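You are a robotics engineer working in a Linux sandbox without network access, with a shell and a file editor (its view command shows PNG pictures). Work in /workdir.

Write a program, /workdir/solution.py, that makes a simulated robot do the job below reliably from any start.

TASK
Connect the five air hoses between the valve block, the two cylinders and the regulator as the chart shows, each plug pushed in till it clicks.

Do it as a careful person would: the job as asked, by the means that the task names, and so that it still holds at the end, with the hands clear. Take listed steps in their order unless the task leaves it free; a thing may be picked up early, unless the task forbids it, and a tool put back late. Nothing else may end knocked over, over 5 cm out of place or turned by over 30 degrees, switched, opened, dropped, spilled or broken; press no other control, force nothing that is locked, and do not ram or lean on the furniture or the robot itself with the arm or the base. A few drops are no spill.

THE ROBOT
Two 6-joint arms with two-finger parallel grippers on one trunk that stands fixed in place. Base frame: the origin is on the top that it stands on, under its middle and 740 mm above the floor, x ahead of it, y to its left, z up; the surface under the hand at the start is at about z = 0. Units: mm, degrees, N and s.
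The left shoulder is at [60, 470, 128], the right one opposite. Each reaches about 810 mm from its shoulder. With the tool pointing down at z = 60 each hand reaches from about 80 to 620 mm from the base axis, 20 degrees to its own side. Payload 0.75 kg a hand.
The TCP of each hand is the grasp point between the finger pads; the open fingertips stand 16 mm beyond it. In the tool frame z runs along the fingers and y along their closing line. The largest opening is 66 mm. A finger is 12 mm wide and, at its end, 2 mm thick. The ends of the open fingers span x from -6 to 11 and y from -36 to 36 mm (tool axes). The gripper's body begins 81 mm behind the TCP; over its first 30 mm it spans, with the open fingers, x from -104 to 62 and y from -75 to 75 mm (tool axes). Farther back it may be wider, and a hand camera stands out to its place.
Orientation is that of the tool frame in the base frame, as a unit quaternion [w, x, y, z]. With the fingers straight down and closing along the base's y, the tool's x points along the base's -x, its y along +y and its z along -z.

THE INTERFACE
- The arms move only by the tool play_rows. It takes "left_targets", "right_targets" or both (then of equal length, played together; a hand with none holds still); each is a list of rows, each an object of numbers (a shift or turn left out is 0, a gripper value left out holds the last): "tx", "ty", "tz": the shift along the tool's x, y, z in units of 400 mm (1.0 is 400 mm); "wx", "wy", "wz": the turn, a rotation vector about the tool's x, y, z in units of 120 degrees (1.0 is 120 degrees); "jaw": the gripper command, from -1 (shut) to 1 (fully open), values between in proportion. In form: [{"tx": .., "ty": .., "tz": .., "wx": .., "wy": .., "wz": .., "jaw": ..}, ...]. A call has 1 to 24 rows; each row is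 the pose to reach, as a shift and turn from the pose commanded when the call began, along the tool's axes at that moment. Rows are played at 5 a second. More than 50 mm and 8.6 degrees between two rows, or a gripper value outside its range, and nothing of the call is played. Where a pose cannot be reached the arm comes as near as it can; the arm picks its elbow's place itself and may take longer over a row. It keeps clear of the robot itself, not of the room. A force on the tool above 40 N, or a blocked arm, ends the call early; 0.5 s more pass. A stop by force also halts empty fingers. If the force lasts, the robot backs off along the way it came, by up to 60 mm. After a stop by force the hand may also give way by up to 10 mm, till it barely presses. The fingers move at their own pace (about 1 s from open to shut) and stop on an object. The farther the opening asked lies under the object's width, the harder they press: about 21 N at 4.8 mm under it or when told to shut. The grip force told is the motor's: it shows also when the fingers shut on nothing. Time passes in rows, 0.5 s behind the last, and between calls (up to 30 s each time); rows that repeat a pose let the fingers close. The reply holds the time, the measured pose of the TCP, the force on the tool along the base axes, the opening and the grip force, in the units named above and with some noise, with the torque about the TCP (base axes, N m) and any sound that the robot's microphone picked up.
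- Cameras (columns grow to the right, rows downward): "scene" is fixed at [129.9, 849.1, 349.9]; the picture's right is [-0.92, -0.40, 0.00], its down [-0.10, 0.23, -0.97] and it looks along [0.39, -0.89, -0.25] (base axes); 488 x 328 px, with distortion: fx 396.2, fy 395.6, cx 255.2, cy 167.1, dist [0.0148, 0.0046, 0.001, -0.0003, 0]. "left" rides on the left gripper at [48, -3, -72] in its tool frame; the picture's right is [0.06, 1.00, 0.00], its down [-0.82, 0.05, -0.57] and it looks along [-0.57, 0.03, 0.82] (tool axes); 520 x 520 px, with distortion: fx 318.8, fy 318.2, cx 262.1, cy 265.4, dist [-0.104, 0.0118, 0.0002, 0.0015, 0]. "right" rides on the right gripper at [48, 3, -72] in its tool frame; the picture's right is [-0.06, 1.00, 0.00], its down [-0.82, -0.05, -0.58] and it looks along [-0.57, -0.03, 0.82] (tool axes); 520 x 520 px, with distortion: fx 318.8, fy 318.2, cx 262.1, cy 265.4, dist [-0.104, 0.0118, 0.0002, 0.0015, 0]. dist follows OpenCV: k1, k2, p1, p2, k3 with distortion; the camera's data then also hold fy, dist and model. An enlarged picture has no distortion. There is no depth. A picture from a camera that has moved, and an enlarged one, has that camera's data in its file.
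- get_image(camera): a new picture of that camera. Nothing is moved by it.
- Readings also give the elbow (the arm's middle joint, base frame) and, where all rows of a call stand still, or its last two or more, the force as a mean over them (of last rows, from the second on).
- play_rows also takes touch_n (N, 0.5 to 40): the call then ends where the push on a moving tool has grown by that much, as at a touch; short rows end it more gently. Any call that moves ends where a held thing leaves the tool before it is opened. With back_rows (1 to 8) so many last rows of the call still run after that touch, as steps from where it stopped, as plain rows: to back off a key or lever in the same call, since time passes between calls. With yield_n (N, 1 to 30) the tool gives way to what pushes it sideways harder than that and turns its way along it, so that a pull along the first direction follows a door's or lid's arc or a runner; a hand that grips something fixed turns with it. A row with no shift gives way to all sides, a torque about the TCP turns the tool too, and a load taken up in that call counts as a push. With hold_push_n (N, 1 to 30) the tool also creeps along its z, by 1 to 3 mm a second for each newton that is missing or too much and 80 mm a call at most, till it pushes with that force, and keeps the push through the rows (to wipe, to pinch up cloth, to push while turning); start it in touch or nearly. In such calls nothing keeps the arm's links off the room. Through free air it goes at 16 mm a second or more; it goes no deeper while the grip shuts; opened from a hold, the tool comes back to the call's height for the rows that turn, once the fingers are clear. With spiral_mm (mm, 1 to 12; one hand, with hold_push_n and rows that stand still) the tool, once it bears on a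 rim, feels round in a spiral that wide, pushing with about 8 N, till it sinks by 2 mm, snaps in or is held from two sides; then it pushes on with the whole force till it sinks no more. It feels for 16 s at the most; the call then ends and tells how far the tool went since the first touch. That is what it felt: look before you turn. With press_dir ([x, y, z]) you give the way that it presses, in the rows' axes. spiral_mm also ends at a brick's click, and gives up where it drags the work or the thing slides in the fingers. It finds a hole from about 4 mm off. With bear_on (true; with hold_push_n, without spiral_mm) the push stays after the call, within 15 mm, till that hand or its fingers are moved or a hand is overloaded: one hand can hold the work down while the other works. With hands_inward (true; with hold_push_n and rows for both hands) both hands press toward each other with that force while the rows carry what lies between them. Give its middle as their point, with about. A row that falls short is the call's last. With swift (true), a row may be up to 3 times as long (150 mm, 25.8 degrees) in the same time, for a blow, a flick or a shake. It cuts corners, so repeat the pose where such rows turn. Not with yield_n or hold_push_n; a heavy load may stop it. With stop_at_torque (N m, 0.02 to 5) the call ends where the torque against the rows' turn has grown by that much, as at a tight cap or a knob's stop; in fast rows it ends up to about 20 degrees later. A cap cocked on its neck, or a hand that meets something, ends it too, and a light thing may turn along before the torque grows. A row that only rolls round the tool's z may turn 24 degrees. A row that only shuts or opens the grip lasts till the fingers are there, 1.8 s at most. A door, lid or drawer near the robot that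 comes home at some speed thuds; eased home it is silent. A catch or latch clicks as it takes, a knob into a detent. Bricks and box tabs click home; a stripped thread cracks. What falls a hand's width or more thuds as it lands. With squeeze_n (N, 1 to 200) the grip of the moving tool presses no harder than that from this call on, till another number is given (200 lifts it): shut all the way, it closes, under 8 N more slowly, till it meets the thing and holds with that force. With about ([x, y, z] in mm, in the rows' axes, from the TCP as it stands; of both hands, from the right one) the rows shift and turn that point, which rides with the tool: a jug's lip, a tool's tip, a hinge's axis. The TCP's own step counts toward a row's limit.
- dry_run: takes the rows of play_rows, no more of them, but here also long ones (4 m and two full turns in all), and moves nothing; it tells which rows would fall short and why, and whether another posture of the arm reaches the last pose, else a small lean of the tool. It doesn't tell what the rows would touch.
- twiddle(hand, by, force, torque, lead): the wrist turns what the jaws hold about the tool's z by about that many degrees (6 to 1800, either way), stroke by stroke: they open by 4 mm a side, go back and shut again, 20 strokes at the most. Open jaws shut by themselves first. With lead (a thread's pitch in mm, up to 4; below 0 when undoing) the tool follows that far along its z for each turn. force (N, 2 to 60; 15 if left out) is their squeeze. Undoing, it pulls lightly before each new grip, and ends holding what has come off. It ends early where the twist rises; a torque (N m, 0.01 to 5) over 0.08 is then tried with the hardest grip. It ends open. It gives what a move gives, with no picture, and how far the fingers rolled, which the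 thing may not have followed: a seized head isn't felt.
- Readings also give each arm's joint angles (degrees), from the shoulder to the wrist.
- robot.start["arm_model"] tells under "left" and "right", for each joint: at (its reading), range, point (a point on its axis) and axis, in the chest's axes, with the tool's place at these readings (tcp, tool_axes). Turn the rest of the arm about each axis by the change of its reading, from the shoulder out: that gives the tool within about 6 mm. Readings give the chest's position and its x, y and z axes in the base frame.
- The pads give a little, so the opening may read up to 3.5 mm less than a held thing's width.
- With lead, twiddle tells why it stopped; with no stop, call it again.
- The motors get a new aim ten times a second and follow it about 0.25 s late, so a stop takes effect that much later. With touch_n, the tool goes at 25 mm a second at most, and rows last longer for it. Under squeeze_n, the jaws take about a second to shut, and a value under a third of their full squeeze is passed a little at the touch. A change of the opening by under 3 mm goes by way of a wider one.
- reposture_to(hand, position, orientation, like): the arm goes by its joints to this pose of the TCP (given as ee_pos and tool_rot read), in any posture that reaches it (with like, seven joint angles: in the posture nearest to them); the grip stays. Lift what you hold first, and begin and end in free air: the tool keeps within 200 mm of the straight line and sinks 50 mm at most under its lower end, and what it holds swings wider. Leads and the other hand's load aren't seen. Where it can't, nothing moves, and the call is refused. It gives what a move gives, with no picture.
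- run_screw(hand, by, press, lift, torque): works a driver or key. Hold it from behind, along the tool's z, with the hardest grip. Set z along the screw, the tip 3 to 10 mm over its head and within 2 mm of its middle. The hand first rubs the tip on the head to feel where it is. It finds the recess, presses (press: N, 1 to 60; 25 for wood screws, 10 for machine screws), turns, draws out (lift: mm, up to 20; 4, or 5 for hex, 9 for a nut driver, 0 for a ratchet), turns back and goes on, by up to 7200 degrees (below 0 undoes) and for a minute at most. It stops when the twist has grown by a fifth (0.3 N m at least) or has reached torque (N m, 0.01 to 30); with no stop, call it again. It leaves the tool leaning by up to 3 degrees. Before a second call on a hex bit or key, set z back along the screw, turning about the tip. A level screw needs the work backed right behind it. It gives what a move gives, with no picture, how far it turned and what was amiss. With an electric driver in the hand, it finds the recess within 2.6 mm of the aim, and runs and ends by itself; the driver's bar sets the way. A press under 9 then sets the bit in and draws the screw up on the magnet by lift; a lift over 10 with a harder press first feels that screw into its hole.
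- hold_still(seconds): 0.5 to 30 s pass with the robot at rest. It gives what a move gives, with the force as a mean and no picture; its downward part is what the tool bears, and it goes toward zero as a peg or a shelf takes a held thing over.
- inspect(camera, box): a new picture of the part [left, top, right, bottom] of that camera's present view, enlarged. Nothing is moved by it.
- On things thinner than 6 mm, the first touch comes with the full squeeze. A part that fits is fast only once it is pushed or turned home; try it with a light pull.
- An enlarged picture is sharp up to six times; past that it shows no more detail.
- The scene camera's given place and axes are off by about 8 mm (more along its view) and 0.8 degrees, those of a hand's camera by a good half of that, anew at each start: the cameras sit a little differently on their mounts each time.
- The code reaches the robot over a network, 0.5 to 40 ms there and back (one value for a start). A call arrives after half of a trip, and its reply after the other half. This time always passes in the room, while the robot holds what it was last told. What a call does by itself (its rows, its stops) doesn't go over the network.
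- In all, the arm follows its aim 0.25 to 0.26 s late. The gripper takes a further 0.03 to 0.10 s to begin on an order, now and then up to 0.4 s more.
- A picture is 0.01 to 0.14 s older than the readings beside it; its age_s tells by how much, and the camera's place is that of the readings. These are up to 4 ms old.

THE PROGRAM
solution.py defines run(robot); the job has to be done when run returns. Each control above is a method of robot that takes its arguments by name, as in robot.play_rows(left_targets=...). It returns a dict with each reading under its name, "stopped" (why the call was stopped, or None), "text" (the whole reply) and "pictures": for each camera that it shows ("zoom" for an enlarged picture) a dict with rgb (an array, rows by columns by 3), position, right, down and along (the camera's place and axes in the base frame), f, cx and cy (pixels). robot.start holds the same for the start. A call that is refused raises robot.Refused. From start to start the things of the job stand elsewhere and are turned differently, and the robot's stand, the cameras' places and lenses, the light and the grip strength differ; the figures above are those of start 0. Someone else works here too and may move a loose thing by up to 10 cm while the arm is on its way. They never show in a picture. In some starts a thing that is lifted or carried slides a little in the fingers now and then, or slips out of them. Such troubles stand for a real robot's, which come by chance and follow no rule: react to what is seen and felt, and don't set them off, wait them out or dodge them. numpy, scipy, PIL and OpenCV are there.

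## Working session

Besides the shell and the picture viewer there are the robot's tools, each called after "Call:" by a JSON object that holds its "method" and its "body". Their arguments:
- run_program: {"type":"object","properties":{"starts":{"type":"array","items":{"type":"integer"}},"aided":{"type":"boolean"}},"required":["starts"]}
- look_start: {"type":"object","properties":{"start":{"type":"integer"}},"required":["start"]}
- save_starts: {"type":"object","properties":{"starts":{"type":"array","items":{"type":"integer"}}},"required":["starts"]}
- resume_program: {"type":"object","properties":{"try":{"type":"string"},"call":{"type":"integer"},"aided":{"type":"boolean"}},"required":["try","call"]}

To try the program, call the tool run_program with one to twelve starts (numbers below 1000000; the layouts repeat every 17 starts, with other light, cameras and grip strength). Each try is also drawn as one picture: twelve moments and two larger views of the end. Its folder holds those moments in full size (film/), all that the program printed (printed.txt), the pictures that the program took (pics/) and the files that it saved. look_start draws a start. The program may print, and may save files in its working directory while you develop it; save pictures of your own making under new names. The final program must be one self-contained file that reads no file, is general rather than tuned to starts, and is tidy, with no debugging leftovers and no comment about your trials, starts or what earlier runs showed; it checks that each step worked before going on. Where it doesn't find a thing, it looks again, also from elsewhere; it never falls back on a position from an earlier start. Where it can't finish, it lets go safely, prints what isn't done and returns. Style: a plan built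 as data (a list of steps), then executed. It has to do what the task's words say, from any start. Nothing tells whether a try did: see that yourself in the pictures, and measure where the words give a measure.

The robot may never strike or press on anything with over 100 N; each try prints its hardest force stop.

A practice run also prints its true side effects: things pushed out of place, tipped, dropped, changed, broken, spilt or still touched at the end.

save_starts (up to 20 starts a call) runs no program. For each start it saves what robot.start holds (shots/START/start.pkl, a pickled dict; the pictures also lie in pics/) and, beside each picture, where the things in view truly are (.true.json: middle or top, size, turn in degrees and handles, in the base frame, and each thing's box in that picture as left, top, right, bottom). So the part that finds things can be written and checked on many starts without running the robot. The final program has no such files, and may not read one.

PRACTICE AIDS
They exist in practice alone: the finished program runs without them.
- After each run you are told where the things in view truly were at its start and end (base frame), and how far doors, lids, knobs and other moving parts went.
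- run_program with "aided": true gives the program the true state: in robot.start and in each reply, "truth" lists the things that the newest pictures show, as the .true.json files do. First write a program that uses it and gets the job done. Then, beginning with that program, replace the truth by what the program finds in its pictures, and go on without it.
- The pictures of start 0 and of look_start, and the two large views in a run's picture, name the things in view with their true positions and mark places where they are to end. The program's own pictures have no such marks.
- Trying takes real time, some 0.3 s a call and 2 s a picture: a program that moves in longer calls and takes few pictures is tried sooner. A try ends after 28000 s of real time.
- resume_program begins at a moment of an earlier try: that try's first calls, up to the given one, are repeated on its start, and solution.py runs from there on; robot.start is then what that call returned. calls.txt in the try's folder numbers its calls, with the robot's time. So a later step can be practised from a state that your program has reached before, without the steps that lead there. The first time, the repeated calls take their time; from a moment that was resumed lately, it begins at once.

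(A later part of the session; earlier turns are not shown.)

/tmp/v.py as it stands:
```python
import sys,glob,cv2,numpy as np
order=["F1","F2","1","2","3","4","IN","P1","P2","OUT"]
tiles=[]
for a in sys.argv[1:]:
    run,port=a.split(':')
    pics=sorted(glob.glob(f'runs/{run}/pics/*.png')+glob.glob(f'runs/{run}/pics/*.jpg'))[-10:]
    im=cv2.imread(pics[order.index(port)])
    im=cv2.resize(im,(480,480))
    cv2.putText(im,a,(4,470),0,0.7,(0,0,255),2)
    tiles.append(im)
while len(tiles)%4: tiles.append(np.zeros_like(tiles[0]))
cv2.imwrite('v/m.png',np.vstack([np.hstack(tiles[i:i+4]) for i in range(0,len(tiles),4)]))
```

Call:
{"method": "run_program", "body": {"starts": [15300,15309,15313,15316,15317,15326,15330,15333,15334,15310,15314,15301]}}

```text
start 15300: the program ran to its end; ended at 819 s after 661 calls; force stops 0; side effects: none; picture: runs/033_start15300/film.png
truly, at the start (base frame, mm): red air hose middle [353.0, 368.0, 4.0]; red hose plug middle [485.0, 343.0, 9.0], turned -119.0 degrees; red hose plug middle [445.0, 270.0, 9.0], turned -119.0 degrees; yellow air hose middle [284.0, 37.0, 4.0]; yellow hose plug middle [373.0, 138.0, 9.0], turned -59.0 degrees; yellow hose plug middle [415.0, 66.0, 9.0], turned -59.0 degrees; green air hose middle [228.0, -108.0, 5.0]; green hose plug middle [355.0, -44.0, 8.0], turned -78.0 degrees; green hose plug middle [351.0, -122.0, 9.0], turned -74.0 degrees; black air hose middle [359.0, -4.0, 9.0]; black hose plug middle [484.0, 50.0, 8.0], turned -90.0 degrees; black hose plug middle [484.0, -34.0, 9.0], turned -89.0 degrees; blue air hose middle [247.0, -199.0, 6.0]; blue hose plug middle [373.0, -187.0, 9.0], turned -106.0 degrees; blue hose plug middle [369.0, -264.0, 9.0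], turned -101.0 degrees; hose chart middle [676.0, 109.0, 197.0], turned -94.0 degrees
truly, at the end (base frame, mm): red air hose middle [380.0, 205.0, 24.0]; red hose plug middle [496.0, 315.0, 45.0], turned -90.0 degrees; red hose plug middle [496.0, 95.0, 45.0], turned -90.0 degrees; yellow air hose middle [371.0, 187.0, 25.0]; yellow hose plug middle [496.0, 225.0, 45.0], turned -90.0 degrees; yellow hose plug middle [496.0, 145.0, 45.0], turned -90.0 degrees; green air hose middle [395.0, -113.0, 35.0]; green hose plug middle [496.0, 44.0, 45.0], turned -87.0 degrees; green hose plug middle [496.0, -270.0, 45.0], turned -91.0 degrees; black air hose middle [375.0, -96.0, 24.0]; black hose plug middle [496.0, -5.0, 45.0], turned -90.0 degrees; black hose plug middle [495.0, -169.0, 45.0], turned -92.0 degrees; blue air hose middle [394.0, -207.0, 23.0]; blue hose plug middle [495.0, -56.0, 45.0], turned -87.0 degrees; blue hose plug middle [496.0, -355.0, 45.0], turned -91.0 degrees
The black plug clicked into port P1.
The black plug clicked into port 4.
The red plug clicked into port F1.
The red plug clicked into port 2.
The yellow plug clicked into port F2.
The yellow plug clicked into port 1.
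The blue plug clicked into port OUT.
The blue plug clicked into port IN.
The green plug clicked into port P2.
Setback with the green hose: the hose is caught on something
The green plug clicked into port 3.
All five hoses are connected.

start 15309: the program ran to its end; ended at 762 s after 608 calls; force stops 0; side effects: none; picture: runs/033_start15309/film.png
truly, at the start (base frame, mm): red air hose middle [293.0, 203.0, 6.0]; red hose plug middle [390.0, 301.0, 9.0], turned -61.0 degrees; red hose plug middle [423.0, 222.0, 9.0], turned -62.0 degrees; yellow air hose middle [317.0, 110.0, 6.0]; yellow hose plug middle [439.0, 142.0, 8.0], turned -98.0 degrees; yellow hose plug middle [448.0, 60.0, 9.0], turned -95.0 degrees; green air hose middle [329.0, -174.0, 4.0]; green hose plug middle [450.0, -121.0, 9.0], turned -88.0 degrees; green hose plug middle [461.0, -205.0, 9.0], turned -84.0 degrees; black air hose middle [367.0, 20.0, 6.0]; black hose plug middle [477.0, 99.0, 9.0], turned -74.0 degrees; black hose plug middle [502.0, 16.0, 9.0], turned -73.0 degrees; blue air hose middle [240.0, -190.0, 6.0]; blue hose plug middle [360.0, -213.0, 14.0], turned -119.0 degrees; blue hose plug middle [362.0, -239.0, 9.0], turned -98.0 degrees; hose chart middle [703.0, 70.0, 197.0], turned -90.0 degrees
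truly, at the end (base frame, mm): red air hose middle [380.0, 206.0, 23.0]; red hose plug middle [496.0, 315.0, 45.0], turned -90.0 degrees; red hose plug middle [496.0, 95.0, 45.0], turned -91.0 degrees; yellow air hose middle [371.0, 187.0, 25.0]; yellow hose plug middle [496.0, 225.0, 45.0], turned -90.0 degrees; green air hose middle [398.0, -112.0, 27.0]; green hose plug middle [496.0, 45.0, 45.0], turned -89.0 degrees; green hose plug middle [496.0, -270.0, 45.0], turned -91.0 degrees; black air hose middle [374.0, -88.0, 24.0]; black hose plug middle [496.0, -5.0, 45.0], turned -90.0 degrees; black hose plug middle [496.0, -170.0, 45.0], turned -91.0 degrees; blue air hose middle [394.0, -205.0, 27.0]; blue hose plug middle [496.0, -55.0, 45.0], turned -90.0 degrees; blue hose plug middle [496.0, -355.0, 45.0], turned -91.0 degrees
The black plug clicked into port P1.
The black plug clicked into port 4.
The red plug clicked into port F1.
The red plug clicked into port 2.
The yellow plug clicked into port F2.
The yellow plug clicked into port 1.
The blue plug clicked into port OUT.
The green plug clicked into port P2.
The green plug clicked into port 3.
The blue plug clicked into port IN.
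All five hoses are connected.

start 15313: the program ran to its end; ended at 871 s after 684 calls; force stops 0; side effects: none; picture: runs/033_start15313/film.png
truly, at the start (base frame, mm): red air hose middle [252.0, 208.0, 4.0]; red hose plug middle [386.0, 197.0, 9.0], turned -113.0 degrees; red hose plug middle [353.0, 120.0, 9.0], turned -113.0 degrees; yellow air hose middle [204.0, -76.0, 6.0]; yellow hose plug middle [327.0, -25.0, 9.0], turned -86.0 degrees; yellow hose plug middle [335.0, -112.0, 8.0], turned -88.0 degrees; green air hose middle [112.0, -208.0, 6.0]; green hose plug middle [234.0, -136.0, 8.0], turned -78.0 degrees; green hose plug middle [241.0, -242.0, 9.0], turned -83.0 degrees; black air hose middle [290.0, -24.0, 4.0]; black hose plug middle [421.0, 6.0, 9.0], turned -96.0 degrees; black hose plug middle [413.0, -78.0, 9.0], turned -95.0 degrees; blue air hose middle [171.0, -294.0, 6.0]; blue hose plug middle [293.0, -258.0, 9.0], turned -92.0 degrees; blue hose plug middle [304.0, -331.0, 9.0], turned -90.0 degrees; hose chart middle [641.0, -17.0, 197.0], turned -91.0 degrees
truly, at the end (base frame, mm): red air hose middle [330.0, 105.0, 23.0]; red hose plug middle [446.0, 215.0, 45.0], turned -90.0 degrees; red hose plug middle [446.0, -5.0, 45.0], turned -90.0 degrees; yellow air hose middle [321.0, 86.0, 25.0]; yellow hose plug middle [446.0, 125.0, 45.0], turned -90.0 degrees; yellow hose plug middle [446.0, 45.0, 45.0], turned -90.0 degrees; green air hose middle [347.0, -213.0, 28.0]; green hose plug middle [446.0, -56.0, 45.0], turned -88.0 degrees; green hose plug middle [446.0, -370.0, 45.0], turned -91.0 degrees; black air hose middle [325.0, -198.0, 23.0]; black hose plug middle [446.0, -106.0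, 45.0], turned -89.0 degrees; black hose plug middle [446.0, -270.0, 45.0], turned -89.0 degrees; blue air hose middle [344.0, -304.0, 23.0]; blue hose plug middle [446.0, -155.0, 45.0], turned -90.0 degrees; blue hose plug middle [446.0, -454.0, 45.0], turned -92.0 degrees
The red plug clicked into port F1.
The red plug clicked into port 2.
The yellow plug clicked into port F2.
The yellow plug clicked into port 1.
The black plug clicked into port P1.
The black plug clicked into port 4.
The blue plug clicked into port OUT.
The blue plug clicked into port IN.
The green plug clicked into port P2.
The green plug clicked into port 3.
All five hoses are connected.

start 15316: the program ran to its end; ended at 672 s after 541 calls; force stops 0; side effects: none; picture: runs/033_start15316/film.png
truly, at the start (base frame, mm): red air hose middle [328.0, 143.0, 6.0]; red hose plug middle [413.0, 243.0, 8.0], turned -59.0 degrees; red hose plug middle [457.0, 184.0, 8.0], turned -56.0 degrees; yellow air hose middle [271.0, 59.0, 5.0]; yellow hose plug middle [404.0, 48.0, 9.0], turned -112.0 degrees; yellow hose plug middle [376.0, -24.0, 9.0], turned -111.0 degrees; green air hose middle [367.0, -311.0, 4.0]; green hose plug middle [483.0, -244.0, 9.0], turned -78.0 degrees; green hose plug middle [500.0, -327.0, 9.0], turned -78.0 degrees; black air hose middle [335.0, -161.0, 4.0]; black hose plug middle [461.0, -116.0, 9.0], turned -89.0 degrees; black hose plug middle [463.0, -200.0, 9.0], turned -89.0 degrees; blue air hose middle [190.0, -329.0, 5.0]; blue hose plug middle [324.0, -335.0, 9.0], turned -111.0 degrees; blue hose plug middle [294.0, -414.0, 9.0], turned -111.0 degrees; hose chart middle [691.0, -11.0, 197.0], turned -87.0 degrees
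truly, at the end (base frame, mm): red air hose middle [378.0, 108.0, 33.0]; red hose plug middle [496.0, 215.0, 45.0], turned -90.0 degrees; red hose plug middle [496.0, -4.0, 45.0], turned -93.0 degrees; yellow air hose middle [394.0, 48.0, 29.0]; yellow hose plug middle [496.0, 124.0, 45.0], turned -87.0 degrees; yellow hose plug middle [496.0, 45.0, 45.0], turned -90.0 degrees; green air hose middle [398.0, -212.0, 27.0]; green hose plug middle [496.0, -55.0, 45.0], turned -89.0 degrees; green hose plug middle [496.0, -370.0, 45.0], turned -91.0 degrees; black air hose middle [374.0, -188.0, 23.0]; black hose plug middle [496.0, -105.0, 45.0], turned -90.0 degrees; black hose plug middle [496.0, -270.0, 45.0], turned -91.0 degrees; blue air hose middle [394.0, -305.0, 27.0]; blue hose plug middle [496.0, -155.0, 45.0], turned -90.0 degrees; blue hose plug middle [496.0, -455.0, 45.0], turned -91.0 degrees
The black plug clicked into port P1.
The black plug clicked into port 4.
The yellow plug clicked into port F2.
The yellow plug clicked into port 1.
The red plug clicked into port F1.
The red plug clicked into port 2.
The blue plug clicked into port OUT.
The green plug clicked into port P2.
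The green plug clicked into port 3.
The blue plug clicked into port IN.
All five hoses are connected.

start 15317: the program ran to its end; ended at 850 s after 682 calls; force stops 0; side effects: none; picture: runs/033_start15317/film.png
truly, at the start (base frame, mm): red air hose middle [353.0, 368.0, 4.0]; red hose plug middle [485.0, 343.0, 9.0], turned -119.0 degrees; red hose plug middle [445.0, 270.0, 9.0], turned -119.0 degrees; yellow air hose middle [284.0, 37.0, 4.0]; yellow hose plug middle [373.0, 138.0, 9.0], turned -59.0 degrees; yellow hose plug middle [415.0, 66.0, 9.0], turned -59.0 degrees; green air hose middle [228.0, -108.0, 5.0]; green hose plug middle [355.0, -44.0, 8.0], turned -78.0 degrees; green hose plug middle [351.0, -122.0, 9.0], turned -74.0 degrees; black air hose middle [359.0, -4.0, 9.0]; black hose plug middle [484.0, 50.0, 8.0], turned -90.0 degrees; black hose plug middle [484.0, -34.0, 9.0], turned -89.0 degrees; blue air hose middle [247.0, -199.0, 6.0]; blue hose plug middle [373.0, -187.0, 9.0], turned -106.0 degrees; blue hose plug middle [369.0, -264.0, 9.0], turned -101.0 degrees; hose chart middle [676.0, 109.0, 197.0], turned -94.0 degrees
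truly, at the end (base frame, mm): red air hose middle [380.0, 206.0, 23.0]; red hose plug middle [496.0, 315.0, 45.0], turned -90.0 degrees; red hose plug middle [496.0, 95.0, 45.0], turned -90.0 degrees; yellow air hose middle [371.0, 187.0, 24.0]; yellow hose plug middle [496.0, 225.0, 45.0], turned -90.0 degrees; yellow hose plug middle [496.0, 145.0, 45.0], turned -90.0 degrees; green air hose middle [396.0, -111.0, 35.0]; green hose plug middle [496.0, 44.0, 45.0], turned -88.0 degrees; green hose plug middle [496.0, -270.0, 45.0], turned -91.0 degrees; black air hose middle [374.0, -92.0, 24.0]; black hose plug middle [496.0, -5.0, 45.0], turned -90.0 degrees; black hose plug middle [496.0, -169.0, 45.0], turned -92.0 degrees; blue air hose middle [394.0, -207.0, 23.0]; blue hose plug middle [495.0, -56.0, 45.0], turned -87.0 degrees; blue hose plug middle [496.0, -355.0, 45.0], turned -91.0 degrees
The black plug clicked into port P1.
The black plug clicked into port 4.
The red plug clicked into port F1.
The red plug clicked into port 2.
The yellow plug clicked into port F2.
The yellow plug clicked into port 1.
The blue plug clicked into port OUT.
The blue plug clicked into port IN.
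The green plug clicked into port P2.
The green plug clicked into port 3.
All five hoses are connected.

start 15326: the program ran to its end; ended at 690 s after 543 calls; force stops 0; side effects: none; picture: runs/033_start15326/film.png
truly, at the start (base frame, mm): red air hose middle [293.0, 203.0, 6.0]; red hose plug middle [390.0, 301.0, 9.0], turned -61.0 degrees; red hose plug middle [423.0, 222.0, 9.0], turned -62.0 degrees; yellow air hose middle [317.0, 110.0, 6.0]; yellow hose plug middle [439.0, 142.0, 8.0], turned -98.0 degrees; yellow hose plug middle [448.0, 60.0, 9.0], turned -95.0 degrees; green air hose middle [329.0, -174.0, 4.0]; green hose plug middle [450.0, -121.0, 9.0], turned -88.0 degrees; green hose plug middle [461.0, -205.0, 9.0], turned -84.0 degrees; black air hose middle [367.0, 20.0, 6.0]; black hose plug middle [477.0, 99.0, 9.0], turned -74.0 degrees; black hose plug middle [502.0, 16.0, 9.0], turned -73.0 degrees; blue air hose middle [240.0, -190.0, 6.0]; blue hose plug middle [360.0, -213.0, 14.0], turned -119.0 degrees; blue hose plug middle [362.0, -239.0, 9.0], turned -98.0 degrees; hose chart middle [703.0, 70.0, 197.0], turned -90.0 degrees
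truly, at the end (base frame, mm): red air hose middle [380.0, 206.0, 23.0]; red hose plug middle [496.0, 315.0, 45.0], turned -90.0 degrees; red hose plug middle [496.0, 95.0, 45.0], turned -91.0 degrees; yellow air hose middle [371.0, 187.0, 25.0]; yellow hose plug middle [496.0, 225.0, 45.0], turned -90.0 degrees; yellow hose plug middle [496.0, 145.0, 45.0], turned -90.0 degrees; green air hose middle [397.0, -111.0, 26.0]; green hose plug middle [496.0, 45.0, 45.0], turned -89.0 degrees; green hose plug middle [495.0, -269.0, 45.0], turned -92.0 degrees; black air hose middle [374.0, -88.0, 23.0]; black hose plug middle [496.0, -5.0, 45.0], turned -89.0 degrees; black hose plug middle [496.0, -170.0, 45.0], turned -91.0 degrees; blue air hose middle [394.0, -206.0, 27.0]; blue hose plug middle [496.0, -55.0, 45.0], turned -89.0 degrees; blue hose plug middle [496.0, -355.0, 45.0], turned -90.0 degrees
The black plug clicked into port P1.
The black plug clicked into port 4.
The red plug clicked into port F1.
The red plug clicked into port 2.
The yellow plug clicked into port F2.
The yellow plug clicked into port 1.
The blue plug clicked into port OUT.
The green plug clicked into port P2.
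The green plug clicked into port 3.
The blue plug clicked into port IN.
All five hoses are connected.

start 15330: the program ran to its end; ended at 833 s after 655 calls; force stops 0; side effects: none; picture: runs/033_start15330/film.png
truly, at the start (base frame, mm): red air hose middle [252.0, 208.0, 4.0]; red hose plug middle [386.0, 197.0, 9.0], turned -113.0 degrees; red hose plug middle [353.0, 120.0, 9.0], turned -113.0 degrees; yellow air hose middle [204.0, -76.0, 6.0]; yellow hose plug middle [327.0, -25.0, 9.0], turned -86.0 degrees; yellow hose plug middle [335.0, -112.0, 8.0], turned -88.0 degrees; green air hose middle [112.0, -208.0, 6.0]; green hose plug middle [234.0, -136.0, 8.0], turned -78.0 degrees; green hose plug middle [241.0, -242.0, 9.0], turned -83.0 degrees; black air hose middle [290.0, -24.0, 4.0]; black hose plug middle [421.0, 6.0, 9.0], turned -96.0 degrees; black hose plug middle [413.0, -78.0, 9.0], turned -95.0 degrees; blue air hose middle [171.0, -294.0, 6.0]; blue hose plug middle [293.0, -258.0, 9.0], turned -92.0 degrees; blue hose plug middle [304.0, -331.0, 9.0], turned -90.0 degrees
truly, at the end (base frame, mm): red air hose middle [330.0, 105.0, 23.0]; red hose plug middle [446.0, 215.0, 45.0], turned -90.0 degrees; red hose plug middle [446.0, -5.0, 45.0], turned -90.0 degrees; yellow air hose middle [321.0, 85.0, 25.0]; yellow hose plug middle [446.0, 125.0, 45.0], turned -90.0 degrees; yellow hose plug middle [446.0, 45.0, 45.0], turned -90.0 degrees; green air hose middle [346.0, -212.0, 33.0]; green hose plug middle [446.0, -55.0, 45.0], turned -89.0 degrees; green hose plug middle [446.0, -370.0, 45.0], turned -90.0 degrees; black air hose middle [324.0, -187.0, 23.0]; black hose plug middle [446.0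, -105.0, 45.0], turned -90.0 degrees; black hose plug middle [446.0, -270.0, 45.0], turned -91.0 degrees; blue air hose middle [345.0, -305.0, 24.0]; blue hose plug middle [446.0, -155.0, 45.0], turned -89.0 degrees; blue hose plug middle [446.0, -455.0, 45.0], turned -91.0 degrees
The red plug clicked into port F1.
The red plug clicked into port 2.
The yellow plug clicked into port F2.
The yellow plug clicked into port 1.
The black plug clicked into port P1.
The black plug clicked into port 4.
The blue plug clicked into port OUT.
The blue plug clicked into port IN.
Setback with the green hose: the plug sits too askew in the fingers for port P2
Setback with the green hose: the plug sits too askew in the fingers for port P2
The green plug clicked into port P2.
The green plug clicked into port 3.
All five hoses are connected.

start 15333: the program ran to its end; ended at 766 s after 620 calls; force stops 0; side effects: none; picture: runs/033_start15333/film.png
truly, at the start (base frame, mm): red air hose middle [328.0, 143.0, 6.0]; red hose plug middle [413.0, 243.0, 8.0], turned -59.0 degrees; red hose plug middle [457.0, 184.0, 8.0], turned -56.0 degrees; yellow air hose middle [271.0, 59.0, 5.0]; yellow hose plug middle [404.0, 48.0, 9.0], turned -112.0 degrees; yellow hose plug middle [376.0, -24.0, 9.0], turned -111.0 degrees; green air hose middle [367.0, -311.0, 4.0]; green hose plug middle [483.0, -244.0, 9.0], turned -78.0 degrees; green hose plug middle [500.0, -327.0, 9.0], turned -78.0 degrees; black air hose middle [335.0, -161.0, 4.0]; black hose plug middle [461.0, -116.0, 9.0], turned -89.0 degrees; black hose plug middle [463.0, -200.0, 9.0], turned -89.0 degrees; blue air hose middle [190.0, -329.0, 5.0]; blue hose plug middle [324.0, -335.0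, 9.0], turned -111.0 degrees; blue hose plug middle [294.0, -414.0, 9.0], turned -111.0 degrees
truly, at the end (base frame, mm): red air hose middle [378.0, 105.0, 36.0]; red hose plug middle [496.0, 215.0, 45.0], turned -90.0 degrees; red hose plug middle [496.0, -5.0, 45.0], turned -91.0 degrees; yellow air hose middle [395.0, 48.0, 30.0]; yellow hose plug middle [496.0, 124.0, 45.0], turned -87.0 degrees; yellow hose plug middle [496.0, 45.0, 45.0], turned -90.0 degrees; green air hose middle [396.0, -214.0, 28.0]; green hose plug middle [495.0, -56.0, 45.0], turned -87.0 degrees; green hose plug middle [496.0, -370.0, 45.0], turned -91.0 degrees; black air hose middle [375.0, -188.0, 22.0]; black hose plug middle [496.0, -105.0, 45.0], turned -90.0 degrees; black hose plug middle [496.0, -270.0, 45.0], turned -90.0 degrees; blue air hose middle [393.0, -306.0, 31.0]; blue hose plug middle [496.0, -155.0, 45.0], turned -89.0 degrees; blue hose plug middle [496.0, -455.0, 45.0], turned -90.0 degrees
The black plug clicked into port P1.
The black plug clicked into port 4.
The yellow plug clicked into port F2.
The yellow plug clicked into port 1.
The red plug clicked into port F1.
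The red plug clicked into port 2.
The blue plug clicked into port OUT.
The green plug clicked into port P2.
The green plug clicked into port 3.
The blue plug clicked into port IN.
All five hoses are connected.

start 15334: the program ran to its end; ended at 826 s after 669 calls; force stops 0; side effects: none; picture: runs/033_start15334/film.png
truly, at the start (base frame, mm): red air hose middle [353.0, 368.0, 4.0]; red hose plug middle [485.0, 343.0, 9.0], turned -119.0 degrees; red hose plug middle [445.0, 270.0, 9.0], turned -119.0 degrees; yellow air hose middle [284.0, 37.0, 4.0]; yellow hose plug middle [373.0, 138.0, 9.0], turned -59.0 degrees; yellow hose plug middle [415.0, 66.0, 9.0], turned -59.0 degrees; green air hose middle [228.0, -108.0, 5.0]; green hose plug middle [355.0, -44.0, 8.0], turned -78.0 degrees; green hose plug middle [351.0, -122.0, 9.0], turned -74.0 degrees; black air hose middle [359.0, -4.0, 9.0]; black hose plug middle [484.0, 50.0, 8.0], turned -90.0 degrees; black hose plug middle [484.0, -34.0, 9.0], turned -89.0 degrees; blue air hose middle [247.0, -199.0, 6.0]; blue hose plug middle [373.0, -187.0, 9.0], turned -106.0 degrees; blue hose plug middle [369.0, -264.0, 9.0], turned -101.0 degrees; hose chart middle [676.0, 109.0, 197.0], turned -94.0 degrees
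truly, at the end (base frame, mm): red air hose middle [380.0, 206.0, 24.0]; red hose plug middle [496.0, 315.0, 45.0], turned -90.0 degrees; red hose plug middle [496.0, 95.0, 45.0], turned -90.0 degrees; yellow air hose middle [371.0, 187.0, 25.0]; yellow hose plug middle [496.0, 225.0, 45.0], turned -90.0 degrees; yellow hose plug middle [496.0, 145.0, 45.0], turned -90.0 degrees; green air hose middle [395.0, -113.0, 35.0]; green hose plug middle [496.0, 44.0, 45.0], turned -87.0 degrees; green hose plug middle [496.0, -270.0, 45.0], turned -91.0 degrees; black air hose middle [374.0, -93.0, 24.0]; black hose plug middle [496.0, -5.0, 45.0], turned -90.0 degrees; black hose plug middle [496.0, -169.0, 45.0], turned -92.0 degrees; blue air hose middle [394.0, -205.0, 24.0]; blue hose plug middle [496.0, -55.0, 45.0], turned -89.0 degrees; blue hose plug middle [496.0, -355.0, 45.0], turned -91.0 degrees
The black plug clicked into port P1.
The black plug clicked into port 4.
The red plug clicked into port F1.
The red plug clicked into port 2.
The yellow plug clicked into port F2.
The yellow plug clicked into port 1.
The blue plug clicked into port OUT.
The blue plug clicked into port IN.
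The green plug clicked into port P2.
The green plug clicked into port 3.
All five hoses are connected.

start 15310: the program ran to its end; ended at 885 s after 714 calls; force stops 0; side effects: none; picture: runs/033_start15310/film.png
truly, at the start (base frame, mm): red air hose middle [289.0, 151.0, 4.0]; red hose plug middle [419.0, 188.0, 9.0], turned -92.0 degrees; red hose plug middle [415.0, 105.0, 9.0], turned -92.0 degrees; yellow air hose middle [222.0, -8.0, 6.0]; yellow hose plug middle [337.0, 61.0, 9.0], turned -76.0 degrees; yellow hose plug middle [354.0, -15.0, 9.0], turned -76.0 degrees; green air hose middle [196.0, -222.0, 4.0]; green hose plug middle [330.0, -224.0, 9.0], turned -109.0 degrees; green hose plug middle [302.0, -303.0, 9.0], turned -109.0 degrees; black air hose middle [204.0, -68.0, 5.0]; black hose plug middle [335.0, -76.0, 9.0], turned -111.0 degrees; black hose plug middle [313.0, -145.0, 9.0], turned -108.0 degrees; blue air hose middle [292.0, -355.0, 4.0]; blue hose plug middle [426.0, -327.0, 9.0], turned -101.0 degrees; blue hose plug middle [411.0, -409.0, 9.0], turned -101.0 degrees
truly, at the end (base frame, mm): red air hose middle [330.0, 105.0, 23.0]; red hose plug middle [446.0, 215.0, 45.0], turned -89.0 degrees; red hose plug middle [446.0, -5.0, 45.0], turned -90.0 degrees; yellow air hose middle [321.0, 86.0, 24.0]; yellow hose plug middle [446.0, 125.0, 45.0], turned -90.0 degrees; yellow hose plug middle [446.0, 45.0, 45.0], turned -90.0 degrees; green air hose middle [347.0, -211.0, 29.0]; green hose plug middle [446.0, -55.0, 45.0], turned -89.0 degrees; green hose plug middle [446.0, -369.0, 45.0], turned -93.0 degrees; black air hose middle [326.0, -177.0, 22.0]; black hose plug middle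 [446.0, -105.0, 45.0], turned -90.0 degrees; black hose plug middle [446.0, -270.0, 45.0], turned -90.0 degrees; blue air hose middle [345.0, -308.0, 26.0]; blue hose plug middle [446.0, -155.0, 45.0], turned -89.0 degrees; blue hose plug middle [446.0, -455.0, 45.0], turned -90.0 degrees
The black plug clicked into port P1.
The black plug clicked into port 4.
The green plug clicked into port P2.
The green plug clicked into port 3.
The red plug clicked into port F1.
The red plug clicked into port 2.
The yellow plug clicked into port F2.
The yellow plug clicked into port 1.
The blue plug clicked into port OUT.
The blue plug clicked into port IN.
All five hoses are connected.

start 15314: the program ran to its end; ended at 758 s after 590 calls; force stops 0; side effects: none; picture: runs/033_start15314/film.png
truly, at the start (base frame, mm): red air hose middle [250.0, 304.0, 4.0]; red hose plug middle [382.0, 282.0, 9.0], turned -118.0 degrees; red hose plug middle [344.0, 208.0, 9.0], turned -118.0 degrees; yellow air hose middle [191.0, -78.0, 6.0]; yellow hose plug middle [306.0, -28.0, 9.0], turned -85.0 degrees; yellow hose plug middle [323.0, -73.0, 9.0], turned -73.0 degrees; green air hose middle [274.0, -160.0, 8.0]; green hose plug middle [409.0, -163.0, 9.0], turned -113.0 degrees; green hose plug middle [376.0, -240.0, 9.0], turned -113.0 degrees; black air hose middle [284.0, -24.0, 4.0]; black hose plug middle [389.0, 54.0, 9.0], turned -74.0 degrees; black hose plug middle [421.0, -24.0, 9.0], turned -73.0 degrees; blue air hose middle [121.0, -224.0, 4.0]; blue hose plug middle [253.0, -199.0, 9.0], turned -97.0 degrees; blue hose plug middle [242.0, -282.0, 9.0], turned -97.0 degrees; hose chart middle [634.0, 9.0, 197.0], turned -87.0 degrees
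truly, at the end (base frame, mm): red air hose middle [330.0, 156.0, 23.0]; red hose plug middle [446.0, 265.0, 45.0], turned -89.0 degrees; red hose plug middle [446.0, 45.0, 45.0], turned -91.0 degrees; yellow air hose middle [321.0, 135.0, 25.0]; yellow hose plug middle [446.0, 175.0, 45.0], turned -90.0 degrees; yellow hose plug middle [446.0, 95.0, 45.0], turned -90.0 degrees; green air hose middle [347.0, -165.0, 25.0]; green hose plug middle [446.0, -5.0, 45.0], turned -89.0 degrees; green hose plug middle [446.0, -320.0, 45.0], turned -91.0 degrees; black air hose middle [324.0, -139.0, 23.0]; black hose plug middle [446.0, -55.0, 45.0], turned -90.0 degrees; black hose plug middle [446.0, -220.0, 45.0], turned -90.0 degrees; blue air hose middle [342.0, -255.0, 31.0]; blue hose plug middle [446.0, -105.0, 45.0], turned -89.0 degrees; blue hose plug middle [446.0, -404.0, 45.0], turned -92.0 degrees
The green plug clicked into port P2.
The green plug clicked into port 3.
The red plug clicked into port F1.
The red plug clicked into port 2.
The yellow plug clicked into port F2.
The yellow plug clicked into port 1.
The black plug clicked into port P1.
The black plug clicked into port 4.
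The blue plug clicked into port OUT.
The blue plug clicked into port IN.
All five hoses are connected.

start 15301: the program ran to its end; ended at 822 s after 667 calls; force stops 0; side effects: none; picture: runs/033_start15301/film.png
truly, at the start (base frame, mm): red air hose middle [342.0, 340.0, 4.0]; red hose plug middle [477.0, 341.0, 9.0], turned -108.0 degrees; red hose plug middle [451.0, 261.0, 9.0], turned -108.0 degrees; yellow air hose middle [268.0, 95.0, 4.0]; yellow hose plug middle [391.0, 148.0, 9.0], turned -85.0 degrees; yellow hose plug middle [398.0, 64.0, 9.0], turned -85.0 degrees; green air hose middle [229.0, -208.0, 4.0]; green hose plug middle [311.0, -102.0, 9.0], turned -56.0 degrees; green hose plug middle [358.0, -171.0, 9.0], turned -56.0 degrees; black air hose middle [325.0, -43.0, 4.0]; black hose plug middle [451.0, -13.0, 9.0], turned -90.0 degrees; black hose plug middle [452.0, -97.0, 9.0], turned -90.0 degrees; blue air hose middle [314.0, -314.0, 4.0]; blue hose plug middle [446.0, -287.0, 9.0], turned -97.0 degrees; blue hose plug middle [436.0, -370.0, 9.0], turned -97.0 degrees; hose chart middle [710.0, 34.0, 197.0], turned -89.0 degrees
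truly, at the end (base frame, mm): red air hose middle [379.0, 205.0, 26.0]; red hose plug middle [496.0, 315.0, 45.0], turned -90.0 degrees; red hose plug middle [496.0, 95.0, 45.0], turned -91.0 degrees; yellow air hose middle [371.0, 192.0, 24.0]; yellow hose plug middle [496.0, 225.0, 45.0], turned -90.0 degrees; yellow hose plug middle [496.0, 145.0, 45.0], turned -90.0 degrees; green air hose middle [398.0, -111.0, 30.0]; green hose plug middle [496.0, 45.0, 45.0], turned -89.0 degrees; green hose plug middle [496.0, -270.0, 45.0], turned -91.0 degrees; black air hose middle [375.0, -78.0, 23.0]; black hose plug middle [496.0, -5.0, 45.0], turned -90.0 degrees; black hose plug middle [496.0, -170.0, 45.0], turned -90.0 degrees; blue air hose middle [393.0, -206.0, 31.0]; blue hose plug middle [496.0, -56.0, 45.0], turned -88.0 degrees; blue hose plug middle [496.0, -355.0, 45.0], turned -91.0 degrees
The black plug clicked into port P1.
The black plug clicked into port 4.
The green plug clicked into port P2.
The green plug clicked into port 3.
The red plug clicked into port F1.
The red plug clicked into port 2.
The yellow plug clicked into port F2.
The yellow plug clicked into port 1.
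The blue plug clicked into port OUT.
Setback with the blue hose: something keeps the fingers from the blue plug
The blue plug clicked into port IN.
All five hoses are connected.
```

```bash
cd /workdir; cmp solution.py dev/old/solution_v27.py && echo same; python3 /tmp/v.py 033_start15309:1
```

```text
same
```

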